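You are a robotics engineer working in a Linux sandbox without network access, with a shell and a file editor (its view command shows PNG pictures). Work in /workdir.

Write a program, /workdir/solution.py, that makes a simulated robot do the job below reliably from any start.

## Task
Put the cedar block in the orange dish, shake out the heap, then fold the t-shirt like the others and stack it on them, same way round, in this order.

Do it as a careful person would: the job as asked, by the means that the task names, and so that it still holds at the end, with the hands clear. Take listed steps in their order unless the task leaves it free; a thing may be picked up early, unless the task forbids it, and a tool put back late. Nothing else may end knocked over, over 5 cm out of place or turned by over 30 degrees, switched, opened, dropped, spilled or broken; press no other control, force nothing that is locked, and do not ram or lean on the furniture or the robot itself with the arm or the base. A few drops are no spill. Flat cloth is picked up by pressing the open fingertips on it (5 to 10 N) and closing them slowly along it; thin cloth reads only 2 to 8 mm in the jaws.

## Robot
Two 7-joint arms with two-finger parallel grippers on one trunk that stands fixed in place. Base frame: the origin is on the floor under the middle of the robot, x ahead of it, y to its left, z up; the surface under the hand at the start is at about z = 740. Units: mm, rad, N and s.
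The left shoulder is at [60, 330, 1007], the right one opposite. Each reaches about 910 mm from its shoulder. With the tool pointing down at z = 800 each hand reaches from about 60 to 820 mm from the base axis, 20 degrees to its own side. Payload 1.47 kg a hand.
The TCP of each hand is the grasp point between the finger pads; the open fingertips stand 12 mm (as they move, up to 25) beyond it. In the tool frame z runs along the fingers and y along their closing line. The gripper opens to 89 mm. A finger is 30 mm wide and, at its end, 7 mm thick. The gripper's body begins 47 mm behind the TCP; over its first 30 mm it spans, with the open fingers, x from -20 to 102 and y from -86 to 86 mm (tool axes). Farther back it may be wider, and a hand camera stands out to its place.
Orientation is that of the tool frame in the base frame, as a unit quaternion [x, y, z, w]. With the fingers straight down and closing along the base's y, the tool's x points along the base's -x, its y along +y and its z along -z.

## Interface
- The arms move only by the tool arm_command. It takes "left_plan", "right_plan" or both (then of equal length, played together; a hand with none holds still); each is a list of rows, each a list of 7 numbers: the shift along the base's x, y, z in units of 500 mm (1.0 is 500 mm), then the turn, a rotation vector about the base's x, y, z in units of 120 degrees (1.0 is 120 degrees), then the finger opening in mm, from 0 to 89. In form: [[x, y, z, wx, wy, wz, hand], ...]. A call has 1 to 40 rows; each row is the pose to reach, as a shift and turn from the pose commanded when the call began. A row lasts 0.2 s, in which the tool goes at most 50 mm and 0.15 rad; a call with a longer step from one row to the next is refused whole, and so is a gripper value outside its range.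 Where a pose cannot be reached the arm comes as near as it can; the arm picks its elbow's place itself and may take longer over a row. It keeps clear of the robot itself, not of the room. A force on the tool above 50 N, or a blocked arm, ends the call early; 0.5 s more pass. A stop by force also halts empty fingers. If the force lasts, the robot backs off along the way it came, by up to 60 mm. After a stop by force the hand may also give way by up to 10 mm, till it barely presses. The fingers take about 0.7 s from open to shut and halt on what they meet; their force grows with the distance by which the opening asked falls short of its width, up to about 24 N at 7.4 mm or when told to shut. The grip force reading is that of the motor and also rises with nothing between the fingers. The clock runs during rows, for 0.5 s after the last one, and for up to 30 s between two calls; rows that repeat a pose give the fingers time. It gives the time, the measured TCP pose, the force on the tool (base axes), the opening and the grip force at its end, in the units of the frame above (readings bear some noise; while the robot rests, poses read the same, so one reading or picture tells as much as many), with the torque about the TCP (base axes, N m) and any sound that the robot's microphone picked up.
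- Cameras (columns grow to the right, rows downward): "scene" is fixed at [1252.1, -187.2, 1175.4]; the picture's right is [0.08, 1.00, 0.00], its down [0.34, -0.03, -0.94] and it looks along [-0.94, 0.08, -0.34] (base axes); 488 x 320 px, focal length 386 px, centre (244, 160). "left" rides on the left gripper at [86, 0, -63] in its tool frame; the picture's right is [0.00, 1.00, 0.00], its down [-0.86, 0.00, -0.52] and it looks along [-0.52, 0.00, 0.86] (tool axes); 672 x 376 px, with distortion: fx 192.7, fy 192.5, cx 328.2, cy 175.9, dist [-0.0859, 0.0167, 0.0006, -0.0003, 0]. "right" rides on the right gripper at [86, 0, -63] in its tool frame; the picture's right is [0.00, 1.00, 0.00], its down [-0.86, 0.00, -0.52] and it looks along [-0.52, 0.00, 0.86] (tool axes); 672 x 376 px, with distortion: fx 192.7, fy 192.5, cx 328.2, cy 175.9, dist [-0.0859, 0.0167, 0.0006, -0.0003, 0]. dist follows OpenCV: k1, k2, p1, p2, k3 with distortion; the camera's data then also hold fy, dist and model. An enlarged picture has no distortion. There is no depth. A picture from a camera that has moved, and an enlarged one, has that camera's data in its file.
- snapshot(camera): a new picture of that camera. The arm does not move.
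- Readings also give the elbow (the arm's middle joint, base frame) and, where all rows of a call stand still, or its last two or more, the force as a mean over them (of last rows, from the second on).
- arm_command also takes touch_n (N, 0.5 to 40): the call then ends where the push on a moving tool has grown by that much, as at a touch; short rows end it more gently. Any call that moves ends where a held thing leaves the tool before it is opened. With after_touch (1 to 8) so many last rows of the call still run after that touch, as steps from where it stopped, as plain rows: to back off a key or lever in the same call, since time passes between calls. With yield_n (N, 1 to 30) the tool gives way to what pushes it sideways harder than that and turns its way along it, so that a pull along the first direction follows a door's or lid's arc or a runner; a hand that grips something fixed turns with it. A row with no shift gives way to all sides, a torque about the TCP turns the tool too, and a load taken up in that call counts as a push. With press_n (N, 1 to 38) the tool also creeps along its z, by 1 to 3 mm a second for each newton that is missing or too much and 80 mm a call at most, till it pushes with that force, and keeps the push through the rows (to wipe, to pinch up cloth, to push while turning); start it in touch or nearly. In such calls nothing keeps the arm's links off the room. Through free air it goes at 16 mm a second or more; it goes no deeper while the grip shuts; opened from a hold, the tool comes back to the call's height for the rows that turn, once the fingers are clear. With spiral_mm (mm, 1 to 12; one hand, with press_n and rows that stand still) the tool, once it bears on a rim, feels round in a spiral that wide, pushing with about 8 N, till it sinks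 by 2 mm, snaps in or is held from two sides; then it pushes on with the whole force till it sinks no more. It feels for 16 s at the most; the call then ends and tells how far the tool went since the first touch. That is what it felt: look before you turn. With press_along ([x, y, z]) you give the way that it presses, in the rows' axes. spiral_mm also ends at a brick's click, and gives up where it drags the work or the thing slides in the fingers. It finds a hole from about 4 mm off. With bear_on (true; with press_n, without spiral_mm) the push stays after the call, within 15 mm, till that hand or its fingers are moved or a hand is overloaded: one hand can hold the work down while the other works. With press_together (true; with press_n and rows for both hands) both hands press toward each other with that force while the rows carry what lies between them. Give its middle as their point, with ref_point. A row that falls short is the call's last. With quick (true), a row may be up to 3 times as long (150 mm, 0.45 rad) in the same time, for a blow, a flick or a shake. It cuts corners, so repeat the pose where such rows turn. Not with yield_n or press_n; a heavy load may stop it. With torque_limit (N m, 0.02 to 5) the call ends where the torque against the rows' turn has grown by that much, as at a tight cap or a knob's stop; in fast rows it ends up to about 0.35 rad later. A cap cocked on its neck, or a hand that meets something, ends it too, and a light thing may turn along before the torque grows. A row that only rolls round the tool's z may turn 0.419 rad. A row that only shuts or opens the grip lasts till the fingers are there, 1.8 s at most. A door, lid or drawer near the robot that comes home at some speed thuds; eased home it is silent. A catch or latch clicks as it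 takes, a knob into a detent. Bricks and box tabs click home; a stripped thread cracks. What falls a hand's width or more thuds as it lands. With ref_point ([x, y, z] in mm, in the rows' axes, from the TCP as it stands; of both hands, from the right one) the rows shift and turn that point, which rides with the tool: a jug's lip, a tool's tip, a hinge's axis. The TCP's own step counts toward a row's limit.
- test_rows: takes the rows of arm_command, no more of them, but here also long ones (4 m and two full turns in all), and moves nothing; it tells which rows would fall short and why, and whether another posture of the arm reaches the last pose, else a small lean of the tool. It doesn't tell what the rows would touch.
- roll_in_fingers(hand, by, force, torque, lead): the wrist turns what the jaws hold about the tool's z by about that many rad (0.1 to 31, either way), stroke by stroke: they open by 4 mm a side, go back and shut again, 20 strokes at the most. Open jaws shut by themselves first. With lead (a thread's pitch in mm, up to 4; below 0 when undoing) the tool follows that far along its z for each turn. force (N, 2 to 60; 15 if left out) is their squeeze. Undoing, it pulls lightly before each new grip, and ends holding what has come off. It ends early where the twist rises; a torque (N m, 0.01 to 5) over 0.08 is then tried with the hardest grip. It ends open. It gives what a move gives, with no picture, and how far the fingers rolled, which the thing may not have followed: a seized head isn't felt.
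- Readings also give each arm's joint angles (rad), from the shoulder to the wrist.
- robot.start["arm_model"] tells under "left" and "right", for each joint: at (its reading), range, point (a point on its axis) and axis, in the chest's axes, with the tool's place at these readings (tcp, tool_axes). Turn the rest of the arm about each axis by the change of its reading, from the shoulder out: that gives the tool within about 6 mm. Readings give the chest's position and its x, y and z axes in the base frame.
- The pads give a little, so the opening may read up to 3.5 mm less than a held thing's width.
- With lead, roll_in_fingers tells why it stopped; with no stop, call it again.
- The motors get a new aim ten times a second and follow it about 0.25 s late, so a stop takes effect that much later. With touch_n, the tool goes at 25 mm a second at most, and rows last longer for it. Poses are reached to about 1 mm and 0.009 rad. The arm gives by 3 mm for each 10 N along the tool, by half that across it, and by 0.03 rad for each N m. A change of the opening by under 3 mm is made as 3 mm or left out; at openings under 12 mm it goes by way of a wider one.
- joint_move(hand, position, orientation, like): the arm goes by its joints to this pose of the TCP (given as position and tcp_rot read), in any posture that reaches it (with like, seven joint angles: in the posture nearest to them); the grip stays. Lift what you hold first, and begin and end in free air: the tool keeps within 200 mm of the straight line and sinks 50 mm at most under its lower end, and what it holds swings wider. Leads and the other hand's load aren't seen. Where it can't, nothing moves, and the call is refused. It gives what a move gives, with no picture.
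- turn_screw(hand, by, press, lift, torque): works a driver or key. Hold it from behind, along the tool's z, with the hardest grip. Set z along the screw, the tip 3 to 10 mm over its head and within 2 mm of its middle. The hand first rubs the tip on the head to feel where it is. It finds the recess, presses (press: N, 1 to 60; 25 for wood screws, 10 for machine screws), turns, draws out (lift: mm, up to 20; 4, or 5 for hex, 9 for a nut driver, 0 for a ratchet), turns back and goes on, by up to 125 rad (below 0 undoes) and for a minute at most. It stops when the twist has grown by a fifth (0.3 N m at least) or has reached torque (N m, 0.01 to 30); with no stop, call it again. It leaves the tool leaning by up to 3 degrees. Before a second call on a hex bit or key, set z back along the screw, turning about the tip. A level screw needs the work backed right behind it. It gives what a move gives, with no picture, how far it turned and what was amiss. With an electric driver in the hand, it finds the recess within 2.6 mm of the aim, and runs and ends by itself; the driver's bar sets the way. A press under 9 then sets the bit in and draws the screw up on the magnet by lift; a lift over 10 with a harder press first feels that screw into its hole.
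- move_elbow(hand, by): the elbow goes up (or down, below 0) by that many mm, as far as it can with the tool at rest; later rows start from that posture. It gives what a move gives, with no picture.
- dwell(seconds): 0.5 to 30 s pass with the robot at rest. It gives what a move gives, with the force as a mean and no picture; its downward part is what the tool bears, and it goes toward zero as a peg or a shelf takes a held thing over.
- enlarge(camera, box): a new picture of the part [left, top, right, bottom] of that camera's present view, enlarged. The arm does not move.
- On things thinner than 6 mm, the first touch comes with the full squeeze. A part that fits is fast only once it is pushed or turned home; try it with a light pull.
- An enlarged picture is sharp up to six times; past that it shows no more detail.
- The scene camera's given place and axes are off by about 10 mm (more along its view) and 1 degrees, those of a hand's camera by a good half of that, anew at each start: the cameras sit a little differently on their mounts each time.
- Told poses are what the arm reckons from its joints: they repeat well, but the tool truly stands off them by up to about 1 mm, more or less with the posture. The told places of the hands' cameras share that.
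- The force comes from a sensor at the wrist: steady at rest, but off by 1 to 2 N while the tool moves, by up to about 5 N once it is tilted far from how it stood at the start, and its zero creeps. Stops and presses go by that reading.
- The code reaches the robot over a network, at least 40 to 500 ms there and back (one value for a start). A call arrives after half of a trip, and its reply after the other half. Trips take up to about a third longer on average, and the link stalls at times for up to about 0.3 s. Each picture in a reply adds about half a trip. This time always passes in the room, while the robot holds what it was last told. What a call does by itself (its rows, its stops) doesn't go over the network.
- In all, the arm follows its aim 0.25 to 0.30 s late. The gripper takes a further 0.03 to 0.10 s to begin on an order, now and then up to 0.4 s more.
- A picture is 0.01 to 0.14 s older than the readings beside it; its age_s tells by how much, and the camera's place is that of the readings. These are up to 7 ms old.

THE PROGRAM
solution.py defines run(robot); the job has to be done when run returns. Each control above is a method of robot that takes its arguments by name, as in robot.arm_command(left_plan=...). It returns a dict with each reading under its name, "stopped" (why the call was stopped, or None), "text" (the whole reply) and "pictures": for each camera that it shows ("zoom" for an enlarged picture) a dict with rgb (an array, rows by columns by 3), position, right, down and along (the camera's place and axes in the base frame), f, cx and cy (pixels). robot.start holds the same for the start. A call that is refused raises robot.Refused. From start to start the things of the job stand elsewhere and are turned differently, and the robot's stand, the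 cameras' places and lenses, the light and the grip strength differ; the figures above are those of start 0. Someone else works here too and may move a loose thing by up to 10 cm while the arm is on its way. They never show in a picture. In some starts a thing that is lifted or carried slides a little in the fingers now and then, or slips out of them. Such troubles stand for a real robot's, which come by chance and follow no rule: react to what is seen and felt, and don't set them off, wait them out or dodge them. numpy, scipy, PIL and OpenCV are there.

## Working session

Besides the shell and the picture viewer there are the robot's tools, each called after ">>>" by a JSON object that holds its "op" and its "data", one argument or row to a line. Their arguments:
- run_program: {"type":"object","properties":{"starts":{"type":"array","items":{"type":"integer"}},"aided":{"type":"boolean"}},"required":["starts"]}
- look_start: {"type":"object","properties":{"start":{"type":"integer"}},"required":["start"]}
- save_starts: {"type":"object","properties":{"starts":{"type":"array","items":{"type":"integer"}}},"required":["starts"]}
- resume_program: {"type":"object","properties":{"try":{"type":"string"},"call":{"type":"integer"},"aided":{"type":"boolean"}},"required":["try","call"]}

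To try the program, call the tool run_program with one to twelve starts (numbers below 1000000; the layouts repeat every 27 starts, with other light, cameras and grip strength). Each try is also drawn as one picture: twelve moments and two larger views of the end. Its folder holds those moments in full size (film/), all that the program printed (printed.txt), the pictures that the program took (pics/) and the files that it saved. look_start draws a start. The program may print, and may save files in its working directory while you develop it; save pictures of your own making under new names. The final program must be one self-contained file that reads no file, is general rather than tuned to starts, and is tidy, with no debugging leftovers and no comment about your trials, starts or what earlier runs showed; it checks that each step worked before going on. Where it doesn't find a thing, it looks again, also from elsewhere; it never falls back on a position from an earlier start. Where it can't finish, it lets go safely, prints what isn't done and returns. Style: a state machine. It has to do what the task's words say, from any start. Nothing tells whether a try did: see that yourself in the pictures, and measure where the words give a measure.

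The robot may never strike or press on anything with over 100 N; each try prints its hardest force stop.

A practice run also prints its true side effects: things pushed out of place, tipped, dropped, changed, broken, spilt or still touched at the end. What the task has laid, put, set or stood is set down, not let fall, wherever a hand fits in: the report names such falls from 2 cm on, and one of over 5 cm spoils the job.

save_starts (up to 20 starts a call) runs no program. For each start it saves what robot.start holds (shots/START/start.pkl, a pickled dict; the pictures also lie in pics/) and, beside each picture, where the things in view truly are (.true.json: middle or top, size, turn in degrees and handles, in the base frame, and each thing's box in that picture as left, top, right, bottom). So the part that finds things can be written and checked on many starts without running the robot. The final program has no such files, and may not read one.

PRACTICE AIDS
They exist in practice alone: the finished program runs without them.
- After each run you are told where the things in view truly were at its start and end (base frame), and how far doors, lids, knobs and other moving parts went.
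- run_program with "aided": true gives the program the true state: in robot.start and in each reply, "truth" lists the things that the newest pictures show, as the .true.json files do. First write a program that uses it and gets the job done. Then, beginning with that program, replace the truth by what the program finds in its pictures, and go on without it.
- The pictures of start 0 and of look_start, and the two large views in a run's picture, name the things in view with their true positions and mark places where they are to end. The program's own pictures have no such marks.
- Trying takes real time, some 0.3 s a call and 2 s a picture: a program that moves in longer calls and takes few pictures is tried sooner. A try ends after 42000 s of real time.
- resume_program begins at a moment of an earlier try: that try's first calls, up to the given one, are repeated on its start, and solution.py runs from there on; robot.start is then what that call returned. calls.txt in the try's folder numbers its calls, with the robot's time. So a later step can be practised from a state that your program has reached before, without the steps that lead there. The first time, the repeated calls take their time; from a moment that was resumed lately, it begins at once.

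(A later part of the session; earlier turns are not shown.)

```bash
cd /workdir; cat src/f_job.py
```

```text
# ---------------------------------------------------------------- the job

FOLD_AT = 91.0                  # half width at which the sides are turned in
HEM_SHORT_OF_COLLAR = 12.0
TRAY_REACH = 128.0              # from the middle of the pile to a finger that touches the tray's side
BESIDE_PILE = 265.0             # from the middle of the pile to that of the folded shirt next to it
EASY_REACH = 770.0              # from a shoulder, over the table


class Job:
    """The state machine. Each state looks, acts, and returns the state that comes next."""

    STEPS = ("putting the block in the dish", "shaking out the heap", "folding the t-shirt",
             "stacking the t-shirt", "putting the tray back")
    TRIES = 12

    def __init__(self, robot):
        self.arms = Arms(robot)
        self.hands = Hands(self.arms)
        self.eyes = Eyes(robot, self.arms)
        self.steps_done = self.repeats = self.misses = 0
        self.pile_level = TABLE + 46
        self.pile = self.pile_home = self.dish = self.block = self.support = None
        self.cloth = self.frame = self.shirt_at = None
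        self.shirt_level = TABLE
        self.hung_from_corners = False

    def run(self, state):
        entries = Counter()
        while state is not None:
            entries[state] += self.repeats == 0
            if max(entries[state], self.repeats) > self.TRIES:
                raise GiveUp(f"{state.__name__.replace('_', ' ')} failed too often")
            following = state()
            self.repeats = self.repeats + 1 if following == state else 0
            state = following

    def leave_off(self):
        """Set down what the hands hold and take them away."""
        arms, holders = self.arms, self.arms.holders()
        if holders:
            arms.move({hand: [arms.pose[hand].but(z=TABLE + 5)] for hand in holders}, step=5, touch_n=3)
            arms.move({hand: [arms.pose[hand].but(grip=OPEN)] for hand in holders})
        arms.make_room()

    # What several states need.

    def after_miss(self, state):
        """Try again from this state; every third time, loosen the shirt and begin it anew."""
        self.misses += 1
        return state if self.misses % 3 else self.loosen

    def see_pile(self):
        self.pile = self.eyes.locate("pile", lambda view, near: find_pile(view, near, self.pile_level), self.pile and self.pile.middle)

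    def see_shirt(self, thickness=3.0, height=560.0, hand=None):
        level = self.shirt_level + thickness
        self.cloth = self.eyes.locate("shirt", lambda view, near: Cloth.find(view, near, level), self.shirt_at, height, hand)
        self.shirt_at = self.cloth.middle
        return self.cloth

    def near_end(self, margin, least=255.0):
        """The x nearest to the robot at which cloth is laid."""
        return max(self.eyes.table.corners()[:, 0].min() + margin, least)

    def is_free(self, place, margin):
        return (place[0] > self.near_end(margin) and self.eyes.table.beyond(place) < -margin
                and min(self.pile.beyond(place) - 25, self.dish.beyond(place)) > margin)

    def lane(self, *parts, wish=0.0, past_pile=True):
        """The y nearest the wish at which parts (x from, x to, half width) lie free on the table."""
        ys = np.arange(-600.0, 600.0, 5)
        sides = self.eyes.table.corners()[:, 1]
        room = np.minimum(ys - sides.min(), sides.max() - ys) - max(part[2] for part in parts)
        for corners in [self.dish.corners()] + [self.pile.corners(25)] * past_pile:
            low, high = corners.min(axis=0), corners.max(axis=0)
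            for start, end, half in parts:
                if start < high[0] and end > low[0]:
                    room = np.minimum(room, np.maximum(low[1] - ys, ys - high[1]) - half)
        return ys[np.argmin(abs(ys - wish) + 20 * np.maximum(15 - room, 0))]

    def abreast(self, x, y, z, half_span):
        """Both hands side by side, with their jaws closing along x."""
        return {hand: Pose(np.array([x, y + SIDE[hand] * half_span]), z, SIDE[hand] * (90.0 if abs(pose.yaw) < 180 else 270.0))
                for hand, pose in self.arms.pose.items()}

    def both(self, *stations, **options):
        """Take the shirt through these stations, provided that both hands have it."""
        if self.arms.holding(*HANDS):
            self.arms.move({hand: [station[hand] for station in stations] for hand in HANDS}, **options)

    def is_laid(self):
        return max(pose.z for pose in self.arms.pose.values()) < TABLE + 70

    def slide_tray(self, dy):
        facing, shift = np.sign(dy) * left_of(self.pile.axis), np.array([0.0, dy])
        self.hands.push(self.pile.middle - TRAY_REACH * facing, facing, shift)
        self.pile = replace(self.pile, middle=self.pile.middle + shift)

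    # States: the block.

    def survey(self):
        for hand in HANDS:
            self.arms.unwind(hand)
        self.eyes.survey()
        self.see_pile()
        return self.find_block

    def find_block(self):
        def on_its_support(view, near):
            block = find_block(view, near, self.pile_level)
            if block and self.pile.beyond(block.middle) < 10:
                return block, self.pile_level
            block = find_block(view, near, TABLE + 3)
            return block and (block, TABLE + 3)

        self.dish = self.eyes.locate("dish", find_dish, self.dish and self.dish.middle, 380.0)
        self.block, self.support = self.eyes.locate("block", on_its_support, self.block and self.block.middle, 380.0)
        if self.dish.beyond(self.block.corners()).max() < 0:
            self.steps_done = 1
            self.see_pile()
            return self.take_heap
        return self.move_block

    def move_block(self):
        arms, block, dish = self.arms, self.block, self.dish
        hand = nearer_hand(block.middle, dish.middle)
        grip = Pose(block.middle, self.support + BLOCK_HEIGHT + 12, closing_yaw(hand, block.middle, left_of(block.axis)), grip=block.width + 24)
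        arms.make_room(hand)
        arms.approach({hand: grip})
        arms.move({hand: [grip.but(z=self.support - 15)]}, step=5, touch_n=2)
        touched = arms.pose[hand].z + tip_recess(grip.grip)
        if touched > self.support + 0.6 * BLOCK_HEIGHT:
            return self.find_block
        held = grip.but(z=touched + 4, grip=max(block.width - 16, 0))
        arms.move({hand: [held.but(grip=grip.grip), held]}, rest=2)
        if arms.width(hand) < held.grip + 3:
            arms.move({hand: [held.but(grip=grip.grip)]})
            return self.find_block
        if self.support > TABLE + BLOCK_HEIGHT:
            self.pile_level = touched
        yaw = held.yaw + wrapped(heading(dish.axis) - heading(block.axis), 180)
        over = held.but(xy=dish.middle, z=self.pile_level + 20, yaw=yaw_near(hand, dish.middle, yaw, 180, 180))
        if arms.move({hand: [held.but(z=over.z), over, over.but(z=TABLE + 26)]}):
            arms.move({hand: [over.but(z=TABLE)]}, step=4, touch_n=3)
            self.block = replace(block, middle=dish.middle)
        free = arms.pose[hand].but(grip=min(arms.width(hand) + 11, OPEN))
        arms.move({hand: [free, free, free.shifted(dz=40)]})
        return self.find_block

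    # States: from the heap to a flat shirt.

    def take_heap(self):
        """Pinch the two corners that lie farthest apart; after a shake, one of them is that which hung lowest."""
        cloth = self.see_shirt(2.0, 480.0)
        corners = cloth.farthest_corners(int(cloth.outline[:, 0].argmax()) if self.hung_from_corners else None)
        poses = {hand: corner_pinch(hand, cloth, corners[hand]) for hand in HANDS}
        if max(np.linalg.norm(pose.lean) for pose in poses.values()) > 27 and self.repeats < 3 and self.draw_nearer(corners):
            return self.take_heap
        return self.shake_out if self.hands.pinch(poses) else self.after_miss(self.take_heap)

    def draw_nearer(self, corners):
        """Draw the heap along by one corner till each hand gets at its own. False if that would not help."""
        cloth = self.cloth
        tips = {hand: cloth.outline[index] for hand, index in corners.items()}
        drags = ((lead, direction(heading(tips[lead] - cloth.middle) + swerve), length)
                 for length in range(0, 600, 10) for swerve in sorted(range(-50, 51, 10), key=abs) for lead in HANDS)
        for lead, onward, length in drags:
            moved = {hand: tips[hand] + max(length - (0 if hand == lead else 40), 0) * onward for hand in HANDS}
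            if all(distance(moved[hand], SHOULDER[hand][:2]) < 750 for hand in HANDS) and self.is_free(moved[lead], 60):
                break
        else:
            return False
        if length == 0:
            return False
        hand = nearer_hand(tips[lead])
        pose = corner_pinch(hand, cloth, corners[lead])
        if self.hands.pinch({hand: pose}):
            start = pose.but(grip=0.0)
            end = start.but(xy=pose.xy + max(length, 60) * onward, z=TABLE + 5, lean=(0, 0))
            self.arms.move({hand: [start.shifted(10 * onward, 25), end.shifted(-15 * onward, 20), end]}, step=35)
            self.hands.let_go([hand], onward, 25.0)
            self.shirt_at = cloth.middle + (length - 40) * onward
        return True

    def shake_out(self):
        """Lift the shirt by the two corners, pull them apart, shake it and draw it out over the table."""
        arms, x = self.arms, self.near_end(45)
        y = self.lane((x - 40, x + 140, 250), (x, x + 430, 170))
        start = dict(arms.pose)
        half = max(arms.gap() / 2, 180.0)
        up = self.abreast(x + 300, y, 1080.0, half)
        halfway = {hand: start[hand].toward(up[hand], 0.4).but(z=960.0) for hand in HANDS}
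        self.both({hand: pose.shifted(dz=70) for hand, pose in start.items()}, halfway, up)
        self.both({hand: arms.pose[hand].shifted((0, SIDE[hand] * (300 - half))) for hand in HANDS}, step=5, touch_n=3)
        half = arms.gap() / 2 - 5
        self.both(self.abreast(x + 330, y, 1075.0, half))
        self.hands.shake(0, 110)
        self.both(*(self.abreast(x + dx, y, z, half) for dx, z in ((400, 1050), (60, 800), (0, 760))))
        if not self.is_laid():
            return self.lay_trailing
        self.hands.let_go(HANDS, TOWARD_ROBOT, 20.0)
        self.shirt_at, self.hung_from_corners = np.array([x + 140, y]), True
        return self.judge_shirt

    def judge_shirt(self):
        """See how the shirt lies and choose what it needs next."""
        cloth = self.see_shirt()
        self.frame, face_down = cloth.lying_open(), cloth.daisy is None
        if self.frame and face_down and self.frame.axis[0] > 0.95:
            self.steps_done = 2
            return self.spread_sleeves
        self.frame = cloth.hem() or self.frame
        if self.frame is None:
            return self.take_heap
        # Hung by its hem and laid toward the robot, it lands on its front only if it lies one way round.
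        return self.lay_flat if face_down == (self.frame.axis[0] > 0) else self.swap_sides

    def lay_flat(self):
        """Hang the shirt by its hem, shake it and lay it on its front, with the collar away from the robot."""
        arms, hem = self.arms, self.frame
        if not self.hands.pinch(hem_pinches(self.cloth, hem, 18, 150)):
            return self.after_miss(self.judge_shirt)
        x = self.near_end(30)
        y = self.lane((x + 230, x + 400, 245), (x, x + 500, 175))
        start, half = dict(arms.pose), arms.gap() / 2 - 2
        up = self.abreast(x + 360, y, 1215.0, half)
        halfway = {hand: start[hand].toward(up[hand], 0.5).shifted(50 * hem.axis) for hand in HANDS}
        self.both({hand: pose.shifted(dz=55) for hand, pose in start.items()}, halfway, up)
        self.hands.shake(-60, 0)
        stations = ((515, 1195), (400, 1095), (285, 995), (172, 893), (75, 800), (GRIP_DEPTH + 12, 760), (GRIP_DEPTH, 746))
        self.both(*(self.abreast(x + dx, y, z, half) for dx, z in stations))
        if not self.is_laid():
            return self.lay_trailing
        self.hands.let_go(HANDS, TOWARD_ROBOT)
        self.shirt_at, self.hung_from_corners = np.array([x + 220, y]), False
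        return self.judge_shirt

    def swap_sides(self):
        """Pinch the right end of the hem with the left hand, so that the shirt will lie the other way round."""
        corner = self.cloth.outermost(self.frame, (-1, -np.sign(self.frame.axis[0])))
        return self.lay_trailing if self.hands.pinch({"left": corner_pinch("left", self.cloth, corner)}) else self.after_miss(self.judge_shirt)

    def loosen(self):
        """Pinch the corner that is easiest to get at, to begin anew with a shirt that went wrong."""
        self.steps_done = 1
        cloth = self.see_shirt(5.0, 480.0)
        corners = cloth.farthest_corners()
        hands = sorted(HANDS, key=lambda hand: distance(cloth.outline[corners[hand]], SHOULDER[hand][:2]))
        hand = hands[self.repeats % 2]
        pose = corner_pinch(hand, cloth, corners[hand], self.shirt_level + 3)
        return self.lay_trailing if self.hands.pinch({hand: pose}) else self.loosen

    def lay_trailing(self):
        """Lift the shirt with the one hand that holds it, shake it and lay it out toward that hand's side."""
        arms = self.arms
        self.shirt_level, self.hung_from_corners = TABLE, False
        for hand in arms.holders()[:1]:
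            arms.move({OTHER[hand]: [arms.pose[OTHER[hand]].but(grip=OPEN)]})
            arms.make_room(hand)
            x, onward = self.near_end(170, 420.0), np.array([0.0, SIDE[hand]])
            self.shirt_at = np.array([x, self.lane((x - 130, x + 130, 260))])
            end = self.shirt_at + 260 * onward
            top = Pose(end - min(500, end @ onward + 200) * onward, 1240.0, closing_yaw(hand, self.shirt_at, onward))
            arms.move({hand: [arms.lifted(hand, 1050.0), top]})
            self.hands.shake(0, -100)
            arms.move({hand: [top.but(xy=end - 40 * onward, z=TABLE + 60), top.but(xy=end, z=TABLE + 12)]})
            self.hands.let_go([hand], onward, 20.0)
        return self.judge_shirt

    # States: folding.

    def spread_sleeves(self):
        """Draw the cuffs out till the sleeves lie flat."""
        strokes = {}
        for hand in HANDS:
            cuffs = self.cloth.cuff(self.frame, SIDE[hand])
            if cuffs is None:
                return self.after_miss(self.lay_flat)
            start, end = (cuff.world(cuff.length - 14, -SIDE[hand] * inset) for cuff, inset in zip(cuffs, (9, 11)))
            strokes[hand] = Pose(start, TABLE + 4, closing_yaw(hand, start, left_of(self.frame.axis))), end - start, 0.0
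        if self.repeats == 3 or max(np.linalg.norm(shift) for _, shift, _ in strokes.values()) < 14:
            return self.fold_sides
        self.hands.rub(strokes)
        self.frame = self.see_shirt().lying_open()
        return self.spread_sleeves if self.frame else self.judge_shirt

    def next_flap(self):
        """The edge that has to be turned in next, as frames that point into the cloth: where it lies, and where it belongs when flat."""
        cloth, frame = self.cloth, self.frame
        for side in (-1, 1):
            inward = -side * left_of(frame.axis)
            near_hem = frame.world(50, cloth.sides(frame, 50)[side < 0])
            widest = cloth.outline[cloth.outermost(frame, (0, side))]
            cuffs = cloth.cuff(frame, side)
            if side * frame.local(near_hem)[1] > FOLD_AT + 30:
                return [Box(near_hem, inward)] * 2
            if cuffs:
                return [Box(cuff.world(min(cuff.length - 20, 53)), -side * left_of(cuff.axis)) for cuff in cuffs]
            if side * frame.local(widest)[1] > FOLD_AT + 22:
                return [Box(widest, inward)] * 2
        return None

    def fold_sides(self):
        """Turn each side in, first near the hem and then by the cuff."""
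        hem = self.frame.middle
        frame = self.frame = Box(hem, unit(self.cloth.collar(self.frame) - hem))
        flap = self.next_flap()
        if flap is None or self.repeats == 8:
            return self.fold_in_half
        edge, flat = flap
        (u, v), across = frame.local(flat.world(GRIP_DEPTH)), left_of(frame.axis)
        goal = frame.world(u, 2 * FOLD_AT * np.sign(v) - v)
        onward = 2 * (flat.axis @ across) * across - flat.axis
        held = self.hands.turn_in(edge.middle, edge.axis, goal, onward, 12.0 if u < ARMPIT[0] / 2 else 22.0)
        self.see_shirt(5.0, hand=nearer_hand(edge.middle, goal))
        return self.fold_sides if held else self.after_miss(self.fold_sides)

    def fold_in_half(self):
        """Lay the hem over to just short of the collar."""
        arms, cloth, frame = self.arms, self.cloth, self.frame
        left, right = cloth.sides(frame, 35)
        hem = Box(frame.world(0, (left + right) / 2), frame.axis, 0.0, left - right)
        poses = hem_pinches(cloth, hem, 22, 270)
        if not self.hands.pinch(poses):
            self.see_shirt(6.0)
            return self.after_miss(self.fold_in_half)
        goal = frame.world(frame.local(cloth.collar(frame))[0] - HEM_SHORT_OF_COLLAR - GRIP_DEPTH, np.mean(cloth.sides(frame, 350)))
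        half, ways = distance(poses["left"].xy, poses["right"].xy) / 2, {}
        for hand, pose in poses.items():
            start = pose.but(grip=0.0)
            end = start.but(xy=goal + SIDE[hand] * half * left_of(frame.axis), z=TABLE + 26, lean=(0, 0))
            ways[hand] = arc(start, within_reach(hand, end), 125.0, 17)
        if not arms.move(ways) and not self.is_laid():
            return self.lay_trailing
        self.hands.let_go(HANDS, frame.axis)
        self.shirt_at = frame.world(320)
        return self.line_up

    # States: stacking.

    def line_up(self):
        """Bring the folded shirt, with its collar toward the robot, and the pile to where both hands reach them."""
        self.see_pile()
        cloth = self.see_shirt(12.0, 450.0)
        packet = self.frame = cloth.packet(self.frame.axis)
        if cloth.daisy is not None or not cloth.is_neat(packet):
            return self.loosen
        self.steps_done = 3
        x, pile_y = self.near_end(120, 350.0), self.pile.middle[1]
        y = self.lane((x - 120, x + 120, 125), (x + 120, x + 170, 80), wish=np.clip(pile_y + BESIDE_PILE, 0, 60), past_pile=False)
        far_x, far_y = self.pile.world(FOLDED_LENGTH / 2, HANDS_APART / 2) - SHOULDER["left"][:2]
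        slide = min(max(-far_y - math.sqrt(max(EASY_REACH ** 2 - far_x ** 2, 0)), 0), y - BESIDE_PILE - pile_y)
        shift, turn = (x, y) - packet.middle, wrapped(180 - heading(packet.axis))
        in_place = np.linalg.norm(shift) < 35 and abs(turn) < 14
        if slide < -30 or slide > 30 and in_place:
            self.pile_home = self.pile_home or self.pile
            self.slide_tray(slide)
        elif not in_place:
            hand = nearer_hand(packet.middle, (x, y))
            yaw = closing_yaw(hand, packet.middle, packet.axis, 180 - SIDE[hand] * turn / 2)
            self.hands.rub({hand: (Pose(packet.middle, TABLE + 11, yaw, grip=OPEN), shift, turn)})
            self.frame, self.shirt_at = replace(packet, axis=TOWARD_ROBOT), np.array([x, y])
        else:
            return self.stack
        return self.line_up

    def stack(self):
        """Take the folded shirt by both ends of its fold and lay it face up on the pile."""
        packet, offsets = self.frame, {hand: -SIDE[hand] * HANDS_APART / 2 for hand in HANDS}
        edges = {hand: np.array([self.cloth.ends(packet, v, 15)[0], v]) for hand, v in offsets.items()}
        if not self.hands.scoop({hand: packet.world(*edge) for hand, edge in edges.items()}, packet.axis):
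            return self.after_miss(self.line_up)
        goal = replace(self.pile, middle=self.pile.world(-5))
        if not self.hands.turn_onto(packet, {hand: edge + (SCOOP_DEPTH, 0) for hand, edge in edges.items()}, goal, self.pile_level):
            return self.lay_trailing
        self.shirt_at, self.shirt_level = self.pile.middle, self.pile_level
        return self.tidy

    def tidy(self):
        """Draw the shirt along by the edge that falls shortest, till it lies squarely on the pile."""
        cloth = self.see_shirt(10.0, 420.0)
        packet, goal = cloth.packet(self.pile.axis), replace(self.pile, middle=self.pile.world(-2))
        pulls = []
        for outward in np.array([(-1, 0), (1, 0), (0, 1), (0, -1)]):
            for aside in (0, 40, -40):
                place = outward * (packet.length / 2 - 32, packet.width / 2 - 26) + aside * left_of(outward)
                pulls.append(((place - goal.local(packet.world(*place))) @ outward - abs(aside) / 15, place, outward))
        short, place, outward = max(pulls, key=lambda pull: pull[0])
        if short > 7 and self.repeats < 4:
            start = packet.world(*place)
            hand = nearer_hand(start)
            pose = Pose(start, self.pile_level + 12, closing_yaw(hand, start, packet.world(*left_of(outward)) - packet.middle), grip=70.0)
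            self.hands.rub({hand: (pose, goal.world(*place) - start, wrapped(heading(goal.axis) - heading(packet.axis)))})
            return self.tidy
        if short > 20 or cloth.daisy is None or not cloth.is_neat(packet):
            return self.loosen
        self.steps_done = 4
        return self.return_tray

    def return_tray(self):
        """Slide the tray back to where it stood."""
        if self.pile_home is None or abs(self.pile_home.middle[1] - self.pile.middle[1]) < 20:
            return None
        offset = self.shirt_at - self.pile.middle
        self.slide_tray(self.pile_home.middle[1] - self.pile.middle[1])
        self.shirt_at = self.pile.middle + offset
        self.pile = replace(self.pile, middle=self.see_shirt(10.0, 420.0).middle - offset)
        return self.return_tray


def run(robot):
    job = Job(robot)
    try:
        job.run(job.survey)
    except (GiveUp, robot.Refused) as reason:
        print(f"Not done: {', '.join(job.STEPS[job.steps_done:])} ({reason})")
    job.leave_off()
```

```bash
cd /workdir; cat src/e_hands.py src/d_things.py
```

```text
# ---------------------------------------------------------------- handling cloth

PINCH_OPENING = 40.0
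EDGE_INSET = 9.0                               # the outer finger lands beside the cloth
GRIP_DEPTH = EDGE_INSET + PINCH_OPENING / 2    # this much of an edge ends up between the jaws
SCOOP_DEPTH = 22.0
HANDS_APART = 128.0                            # side by side, with the cameras outward
NEAREST_WRIST = 230.0                          # least x at which the wrists keep clear of the shoulders
DOWN = [0, 0, -1]
TOWARD_ROBOT = np.array([-1.0, 0.0])


def tip_recess(opening):
    """How far the fingertips draw back as they open."""
    return float(np.interp(opening, [30, 45, 60, 75, 89], [0.0, 1.6, 4.0, 7.8, 12.9]))


def pinch_pose(hand, place, closing, middle=180, level=TABLE + 2):
    """Open fingertips on either side of a place. They lean, across the closing line, only if the arm needs it."""
    upright = Pose(place, level, closing_yaw(hand, place, closing, middle), grip=PINCH_OPENING)
    pose = upright
    for _ in range(2):
        lean = within_reach(hand, pose.but(lean=(0, 0)), left_of(closing)).lean
        angle = math.radians(np.linalg.norm(lean))
        # A leaning finger lands on its corner, half its width from its middle.
        pose = upright.but(lean=lean).shifted(15 * min(1.0, angle / 0.2) * math.cos(angle) * unit(lean), 15 * math.sin(angle))
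    return pose


def corner_pinch(hand, cloth, index, level=TABLE + 2):
    """A pinch of a corner: over its longer edge, or else as the arm gets there most upright."""
    tip = cloth.outline[index]
    edges = sorted(cloth.edges_at(index), key=lambda edge: -edge[1])
    inward = unit(edges[0][0] + edges[1][0])
    options = []
    for along, _ in edges:
        across = left_of(along) * np.sign(left_of(along) @ inward)
        options.append(pinch_pose(hand, tip + 20 * along + 5 * across, across, level=level))
    options.append(pinch_pose(hand, tip + 27 * inward, left_of(direction(azimuth(hand, tip))), level=level))
    return min(zip(options, (0, 14, 10)), key=lambda o: np.linalg.norm(o[0].lean) + o[1] + out_of_reach(hand, o[0]))[0]


def hem_pinches(cloth, hem, inset, middle):
    """A pinch for each hand near one end of a hem."""
    places = []
    for side in (1, -1):
        v = max(hem.width / 2 - inset, HANDS_APART / 2)
        while depth_in(cloth.outline, hem.world(EDGE_INSET + 12, side * v)) < 10 and v > HANDS_APART / 2 + 3:
            v -= 3
        places.append(hem.world(cloth.ends(hem, side * v, 10)[0] + EDGE_INSET, side * v))
    places.sort(key=lambda place: -place[1])
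    return {hand: pinch_pose(hand, place, hem.axis, middle, TABLE + 3) for hand, place in zip(HANDS, places)}


def arc(start, end, height, count):
    """Poses on a half ellipse from one pose over to another."""
    return [start.toward(end, t).but(xy=start.toward(end, (1 - math.cos(math.pi * t)) / 2).xy).shifted(dz=height * math.sin(math.pi * t))
            for t in np.arange(1, count + 1) / count]


class Hands:
    """What the hands do with cloth."""

    def __init__(self, arms):
        self.arms = arms

    def pinch(self, poses):
        """Press the open fingertips on the cloth and close them along it. True if every hand has cloth."""
        self.arms.make_room(*poses)
        if (any(out_of_reach(hand, within_reach(hand, pose)) > 10 for hand, pose in poses.items())
                or not self.arms.approach({hand: pose.shifted(dz=40) for hand, pose in poses.items()})):
            return False
        self.arms.move({hand: [pose.shifted(dz=20), pose.shifted(dz=8), pose] for hand, pose in poses.items()})
        self.arms.move({hand: [self.arms.pose[hand].but(grip=pose.grip * part) for part in (1, 0.8, 0.6, 0.4, 0.2, 0, 0)]
                        for hand, pose in poses.items()}, press_n=7, press_along=DOWN)
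        if self.arms.holding(*poses):
            return True
        self.let_go(poses, np.zeros(2))
        return False

    def let_go(self, hands, onward, length=40.0, rise=6.0, opening=22.0):
        """Open a little and brush the end of the cloth flat on the way out."""
        def way(pose):
            return [pose, pose.shifted(0.5 * length * onward, 0.4 * (rise - 6)), pose.shifted(length * onward, rise),
                    pose.shifted((length + 8) * onward, rise + 40)]

        self.arms.move({hand: way(self.arms.pose[hand].but(grip=opening)) for hand in hands}, step=22)
        if self.arms.gap() < 240:
            apart = unit(self.arms.pose["left"].xy - self.arms.pose["right"].xy)
            self.arms.travel({hand: [self.arms.pose[hand].shifted(70 * SIDE[hand] * apart, 70)] for hand in HANDS})

    def shake(self, dx, dz):
        rest = {hand: self.arms.pose[hand] for hand in self.arms.holders()}
        self.arms.move({hand: [pose.shifted((dx, 0), dz), pose] * 2 + [pose] for hand, pose in rest.items()}, step=135, quick=True)

    def rub(self, strokes):
        """Press the fingertips lightly on the cloth and draw it along. Each stroke is a pose, a shift and a turn."""
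        arms = self.arms
        arms.make_room(*strokes)
        if not arms.approach({hand: pose.shifted(dz=40) for hand, (pose, _, _) in strokes.items()}):
            return
        arms.move({hand: [pose.shifted(dz=12), pose.shifted(dz=-tip_recess(pose.grip))] for hand, (pose, _, _) in strokes.items()})
        for part in (0.5, 1) if any(abs(turn) > 90 for _, _, turn in strokes.values()) else (1,):
            arms.move({hand: [arms.pose[hand].but(xy=pose.xy + part * shift, yaw=pose.yaw + part * turn)]
                       for hand, (pose, shift, turn) in strokes.items()}, step=14, rest=int(part), press_n=3, press_along=DOWN)
        arms.move({hand: [arms.pose[hand].shifted(dz=55)] for hand in strokes})

    def turn_in(self, edge, inward, goal, onward, height):
        """Pinch an edge and lay it over, so that it points onward from the goal. False if it wasn't held."""
        hand = nearer_hand(edge, goal)
        pose = pinch_pose(hand, edge + EDGE_INSET * inward, inward)
        if not self.pinch({hand: pose}):
            return False
        start = self.arms.pose[hand].but(z=pose.z)
        end = Pose(goal, TABLE + height, start.yaw + wrapped(heading(onward) - heading(inward), 180), -25 * onward)
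        length = distance(start.xy, goal)
        self.arms.move({hand: arc(start, within_reach(hand, end), 0.35 * length, max(6, int(length / 21)))})
        held = self.arms.holding(hand)
        self.let_go([hand], onward, 32.0, 24.0)
        return held

    def scoop(self, edges, inward):
        """Slide the lower fingers under a folded edge and close on all its layers. True if every hand has it."""
        def pose(hand, depth, opening, lift):
            sine, cosine = direction(lean)[::-1]
            return Pose(edges[hand] + (depth + opening / 2 * cosine) * inward, TABLE + (opening / 2 + 7) * sine + lift,
                        closing_yaw(hand, edges[hand], inward, 270), lean * inward, opening)

        arms = self.arms
        for lean in range(35, 23, -1):
            gape = 21 / math.sin(math.radians(lean))
            if not any(out_of_reach(hand, pose(hand, -16, gape, 0)) for hand in edges):
                break
        if not arms.approach({hand: pose(hand, -16, gape, 8) for hand in edges}):
            return False
        arms.move({hand: [pose(hand, -16, gape, -8)] for hand in edges}, step=4, touch_n=2)
        lift = min(arms.pose[hand].z - pose(hand, 0, gape, 0).z for hand in edges)
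        arms.move({hand: [pose(hand, SCOOP_DEPTH, gape, lift)]
                   + [pose(hand, SCOOP_DEPTH, part * gape, lift + 1) for part in (0.78, 0.55, 0.33)]
                   + [pose(hand, SCOOP_DEPTH, 6, lift + 1).but(grip=0.0)] for hand in edges}, step=10, rest=1)
        if arms.holding(*edges):
            return True
        self.let_go(edges, -inward)
        return False

    def turn_onto(self, packet, grips, goal, level):
        """Let the folded shirt hang from its fold and lay it, collar first, on its other face.

        The grips are the places of the fingertips in the packet's frame. False if it was lost on the way.
        """
        arms, hang = self.arms, packet.length - SCOOP_DEPTH
        top, turn = level + hang + 30, wrapped(heading(goal.axis) - heading(packet.axis) + 180)
        last_x = min(goal.world(u, -v)[0] for u, v in grips.values())
        last_lean = math.degrees(math.asin(np.clip((last_x - NEAREST_WRIST) / TIP_TO_WRIST, 0, 0.5)))
        lifts, lays = {}, {}
        for hand, (u, v) in grips.items():
            yaw, below = arms.pose[hand].yaw, u + hang - packet.length / 2
            lifts[hand] = [Pose(packet.world(u + along, wider * v), z, yaw, lean * packet.axis) for along, wider, z, lean in (
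                (15, 1.0, TABLE + 80, 25), (0.4 * hang, 1.03, TABLE + 0.82 * hang, 10), (0.7 * hang, 1.06, top - below, 0))]
            lifts[hand].append(Pose(goal.world(u + hang + 8, -1.06 * v), top - below, yaw + turn))
            lays[hand] = [Pose(goal.world(u - 3 + back * (hang + 3), -1.04 * v), level + 13 + up * (hang - 6 - below), yaw + turn,
                               (1 - up) * last_lean * goal.axis) for back, up in ((1, 1), (0.8, 0.76), (0.4, 0.38), (0.13, 0.1), (0, 0))]
        arms.move(lifts, rest=2)
        self.note()
        if arms.holding(*HANDS) and not arms.move(lays, step=25):
            arms.move({hand: [way[-1].but(lean=(0, 0))] for hand, way in lays.items()}, step=25)
        if max(pose.z for pose in arms.pose.values()) > level + 70:
            return False
        self.note()
        self.let_go(HANDS, -goal.axis, 30.0, 20.0, 32.0)
        return True

    def note(self):
        pass

    def push(self, place, facing, shift):
        """Slide something flat over the table, with the sides of the open fingers against it at this place."""
        arms, hand = self.arms, nearer_hand(place, place + shift)
        beside = Pose(place - 22 * facing, TABLE - tip_recess(OPEN), yaw_near(hand, place + shift / 2, heading(facing), 360), grip=OPEN)
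        arms.make_room(hand)
        if not arms.approach({hand: beside.shifted(dz=22)}):
            return
        arms.move({hand: [beside.shifted(dz=-8)]}, step=5, touch_n=2)
        if arms.pose[hand].z < beside.z + 5:
            start = beside.but(xy=place, z=arms.pose[hand].z + 3.5)
            arms.move({hand: [start.but(xy=beside.xy), start, start.shifted(shift)]}, step=16, rest=1)
        arms.move({hand: [arms.pose[hand].shifted(-15 * facing, dz) for dz in (3, CLEAR - TABLE)]})


# ---------------------------------------------------------------- things

BLOCK_HEIGHT = 20.0
# Half the outline of the flat t-shirt: u runs from the hem to the collar, v to the side.
HEM_CORNER, ARMPIT, CUFF_LOW, CUFF_TIP = np.array([(0.0, 159.0), (252.0, 160.0), (255.0, 200.0), (333.0, 241.0)])
SHOULDER_POINT, COLLAR_TIP, NAPE = np.array([(390.0, 128.0), (433.0, 52.0), (422.0, 0.0)])
FOLDED_LENGTH, FOLDED_WIDTH = 224.0, 186.0


def find_dish(view, near):
    top = view.overhead(near, 200, TABLE + 11)
    for outline in top.patches(top.dish | top.block, 1500, gap=7):
        box = Box.around(outline)
        if 100 < box.length < 140 and 72 < box.width < 108 and (top.dish & top.within(outline)).sum() > 500:
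            return box
    return None


def find_block(view, near, support):
    top = view.overhead(near, 200, support + 0.7 * BLOCK_HEIGHT)
    for rough in top.patches(top.block, 900, thin=15):
        # Shadows in the dish have the block's hue, but less blue.
        blue = top.rgb[..., 2]
        wood = top.block & (blue > 0.68 * np.percentile(blue[top.within(rough)], 70))
        for outline in top.patches(wood & top.within(rough), 900, gap=5, thin=15)[:1]:
            box = Box.around(outline)
            if box.length < 100 and box.width < 58 and view.shows_whole(outline, support):
                return box
    return None


def find_pile(view, near, level):
    """The pile's top shirt, with the axis pointing to its collar, away from its print."""
    top = view.overhead(near, 260, level - 5)
    for outline in top.patches(top.pile, 20000, gap=7)[:1]:
        box = Box.around(outline)
        daisy = top.daisy(outline)
        if daisy is not None and view.shows_whole(outline, level) and box.length > box.width + 10:
            return replace(box, axis=-box.axis * np.sign(box.local(daisy)[0]))
    return None


class Cloth:
    """The t-shirt as it is seen from above."""

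    def __init__(self, top, outline, daisy=None):
        self.top, self.outline, self.daisy = top, outline, daisy
        self.middle = top.points(top.within(outline)).mean(axis=0)

    @staticmethod
    def find(view, near, level):
        top = view.overhead(near, 460, level, 1.5)
        for outline in top.patches(top.shirt, 8000, gap=8)[:1]:
            daisy = top.daisy(outline)
            if daisy is not None:
                outline = top.patches(top.shirt | top.disc(daisy, 46) & (top.white | top.yellow), 8000, gap=8)[0]
            if view.shows_whole(outline, level):
                return Cloth(top, outline, daisy)
        return None

    def hull(self):
        return cv2.convexHull(self.outline.astype(np.float32), returnPoints=False)[:, 0]

    def farthest_corners(self, including=None):
        """Indices of the two points of the outline that lie farthest apart, by hand; one of them may be given."""
        hull = self.hull()
        firsts = hull if including is None else [including]
        pair = max(((i, j) for i in firsts for j in hull), key=lambda pair: distance(*self.outline[list(pair)]))
        return dict(zip(HANDS, sorted(pair, key=lambda i: -self.outline[i] @ (0.3, 1.0))))

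    def edges_at(self, index):
        """The two edges that leave a corner, each as its direction and how far it runs straight."""
        edges = []
        for way in (1, -1):
            run = np.roll(self.outline, -index, axis=0)[::way][2:] - self.outline[index]
            reach = np.linalg.norm(run, axis=1)
            along = unit(run[np.argmax(reach > 30)])
            edges.append((along, reach[np.argmax(abs(run @ left_of(along)) > 10)]))
        return edges

    def hem(self):
        """The hem as a frame with its axis pointing into the shirt, if it lies straight with both corners free."""
        best, least = None, 45.0
        hull = np.sort(self.hull())
        for i in hull:
            run = np.roll(self.outline, -i, axis=0)
            for j in (hull - i) % len(run):
                width = distance(run[0], run[j])
                if not 270 < width < 345 or j * self.top.scale > 1.4 * width:
                    continue
                across = left_of(unit(run[j] - run[0]))
                frame = Box((run[0] + run[j]) / 2, across * np.sign(across @ (self.middle - run[0])), 0.0, width)
                sides = np.array([self.sides(frame, u, 15) for u in (40, 100)])
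                fault = np.percentile(abs(frame.local(run[:j])[:, 0]), 90) + abs(abs(sides) - width / 2).max()
                fault += 0.2 * abs(width - 2 * HEM_CORNER[1])
                if fault < least:
                    best, least = frame, fault
        return best

    def sides(self, frame, u, span=20):
        """The v of the left and the right border around a place along the frame's axis."""
        local = frame.local(self.outline)
        near = local[abs(local[:, 0] - u) < span, 1]
        if len(near) < 2:
            return 0.0, 0.0
        middle = (near.max() + near.min()) / 2
        return float(np.median(near[near >= middle])), float(np.median(near[near <= middle]))

    def ends(self, frame, v=0.0, span=25):
        """The u of the near and the far border around a place across the frame's axis."""
        right, left = self.sides(Box(frame.middle, left_of(frame.axis)), v, span)
        return -right, -left

    def lying_open(self):
        """The frame of the shirt, from the middle of its hem to its collar, if its body lies flat."""
        def strewn(*corners):
            return np.vstack([np.linspace(a, b, int(distance(a, b) / 12), endpoint=False) for a, b in zip(corners, corners[1:])])

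        half = np.vstack([strewn((0, 0), HEM_CORNER, ARMPIT - (30, 0)), strewn(SHOULDER_POINT, COLLAR_TIP, NAPE)])
        pattern = np.vstack([half, half * (1, -1)])
        nearest = cKDTree(self.outline)

        def misses(x):
            return nearest.query(Box(x[:2], direction(x[2])).world(*pattern.T))[0]

        guesses = [np.array([*(self.middle - 215 * direction(a)), a]) for a in range(0, 360, 8)]
        guesses = sorted(guesses, key=lambda x: misses(x).mean())[:4]
        fit = min((least_squares(misses, x, loss="soft_l1", f_scale=4, diff_step=1e-3) for x in guesses), key=lambda f: f.cost)
        if fit.fun.mean() > 8 or np.percentile(fit.fun, 95) > 24:
            return None
        return Box(fit.x[:2], direction(fit.x[2]), 0.0, 2 * HEM_CORNER[1])

    def outermost(self, frame, toward):
        """Index of the outline's point that lies farthest in a direction of the frame."""
        return int(np.argmax(frame.local(self.outline) @ toward))

    def collar(self, frame):
        """The place midway between the two tips of the collar."""
        return self.outline[[self.outermost(frame, (1, slant)) for slant in (0.3, -0.3)]].mean(axis=0)

    def cuff(self, frame, side):
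        """As much of a cuff as shows, and where that belongs on the flat shirt.

        Both are frames that run up the cuff from its lower corner. None if the sleeve is hidden.
        """
        local = frame.local(self.outline) * (1, side)
        sleeve = (local[:, 0] > ARMPIT[0] - 14) & (local[:, 1] > ARMPIT[1] + 8)
        if sleeve.sum() < 15:
            return None
        low, high = (self.outline[sleeve][np.argmax(local[sleeve] @ toward)] for toward in ((-1, 1), (0.7, 1)))
        flat_low, flat_high = (frame.world(u, side * v) for u, v in (CUFF_LOW, CUFF_TIP))
        shown = float(np.clip(distance(low, high), 30, distance(flat_low, flat_high)))
        along = unit(high - low) if distance(low, high) > 20 else frame.axis
        return Box(low, along, shown), Box(flat_low, unit(flat_high - flat_low), shown)

    def packet(self, axis):
        """The folded shirt as a box whose axis, which is roughly known, points from its fold to its collar."""
        box = Box(self.middle, axis)
        for _ in range(4):
            skew = (np.mean(self.sides(box, 45)) - np.mean(self.sides(box, -55))) / 100
            slant = (self.ends(box, -50)[0] - self.ends(box, 50)[0]) / 100
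            box = Box(self.middle, unit(box.axis + (skew + slant) / 2 * left_of(box.axis)))
        left, right = self.sides(box, -10, 70)
        fold, collar = self.ends(box, 0, 60)[0], box.local(self.outline)[:, 0].max()
        return Box(box.world((fold + collar) / 2, (left + right) / 2), box.axis, collar - fold, left - right)

    def is_neat(self, packet):
        """Whether the folded shirt has the size of the others, with nothing sticking out."""
        return (max(abs(packet.length - FOLDED_LENGTH), abs(packet.width - FOLDED_WIDTH)) < 28
                and packet.beyond(self.outline).max() < 22)


class Eyes:
    """Looks for things with the hand cameras."""

    CAMERA_FROM_TIP = np.array([86.0, 0.0, -88.0])
    CLEAR_VIEW_TILT = 14.0        # between the fingers and the middle of what they leave free
    WIDE, CLOSE = [0, 0, 672, 376], [104, 0, 568, 261]

    def __init__(self, robot, arms):
        self.robot, self.arms = robot, arms
        self.offsets = {hand: np.zeros(6) for hand in HANDS}
        self.table, self.wide_views = None, []

    def vantage(self, hand, target, height, yaw):
        """A pose from which the camera sees the target from as nearly above as the arm allows."""
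        outward = direction(azimuth(hand, target))
        for back in range(0, 700, 20):
            lean = math.degrees(math.atan2(back, height)) * outward - self.CLEAR_VIEW_TILT * direction(yaw)
            pose = Pose(target - back * outward, TABLE + height, yaw_near(hand, target, yaw, 360), lean, OPEN)
            offset = pose.rotation().apply(self.CAMERA_FROM_TIP)
            pose = pose.shifted(-offset[:2], -offset[2])
            if stretch(hand, pose) < LONGEST:
                break
        return pose

    def picture(self, hand, box):
        view = View(hand, self.robot.enlarge(camera=hand, box=box)["pictures"]["zoom"])
        view.remount(self.offsets[hand])
        return view

    def sweep(self):
        """Take wide views of all the table, from several places and sides."""
        def stand(hand, x, y, height, turn):
            target = np.array([x, y * SIDE[hand]])
            return self.vantage(hand, target, height, azimuth(hand, target) + SIDE[hand] * turn)

        self.wide_views = []
        for place in ((560, 330, 520, 180), (330, 330, 480, 270), (480, 600, 480, 180)):
            self.arms.approach({hand: stand(hand, *place) for hand in HANDS})
            self.wide_views += [self.picture(hand, self.WIDE) for hand in HANDS]
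        for hand in HANDS:
            self.arms.make_room(hand)
            for place in ((520, 60, 520, 180), (380, 60, 380, 70)):
                self.arms.approach({hand: stand(hand, *place)})
                self.wide_views.append(self.picture(hand, self.WIDE))

    def survey(self):
        self.sweep()
        self.offsets, self.table = calibrate(self.wide_views)

    def spot(self, colour, views):
        """Roughly where the largest patch of a colour lies on the table, by the view nearest above it."""
        found = []
        for view in views:
            top = view.overhead(self.table.middle, 700, TABLE + 20, 4.0)
            patches = [p for p in top.patches(getattr(top, colour), 600, gap=12, thin=12) if self.table.beyond(p.mean(axis=0)) < 40]
            found += [(distance(p.mean(axis=0), view.place[:2]) / area(p) ** 0.25, p.mean(axis=0)) for p in patches[:1]]
        return min(found, key=lambda entry: entry[0])[1] if found else None

    def locate(self, colour, find, near=None, height=420.0, hand=None):
        """Look closely at a thing; where it isn't seen well, look again from elsewhere."""
        near = self.spot(colour, self.wide_views) if near is None else near
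        for turn, higher in ((0, 0), (0, 60), (50, 40), (-50, 40), (0, 100)):
            if near is None:
                self.sweep()
                near = self.spot(colour, self.wide_views)
            if near is None:
                break
            looking = hand if hand and not higher else nearer_hand(near)
            self.arms.make_room(looking)
            self.arms.approach({looking: self.vantage(looking, near, height + higher, 180 + turn)})
            thing = find(self.picture(looking, self.CLOSE), near)
            if thing is not None:
                return thing
            near = self.spot(colour, [self.picture(looking, self.WIDE)])
        raise GiveUp(f"the {colour} was not found")
```

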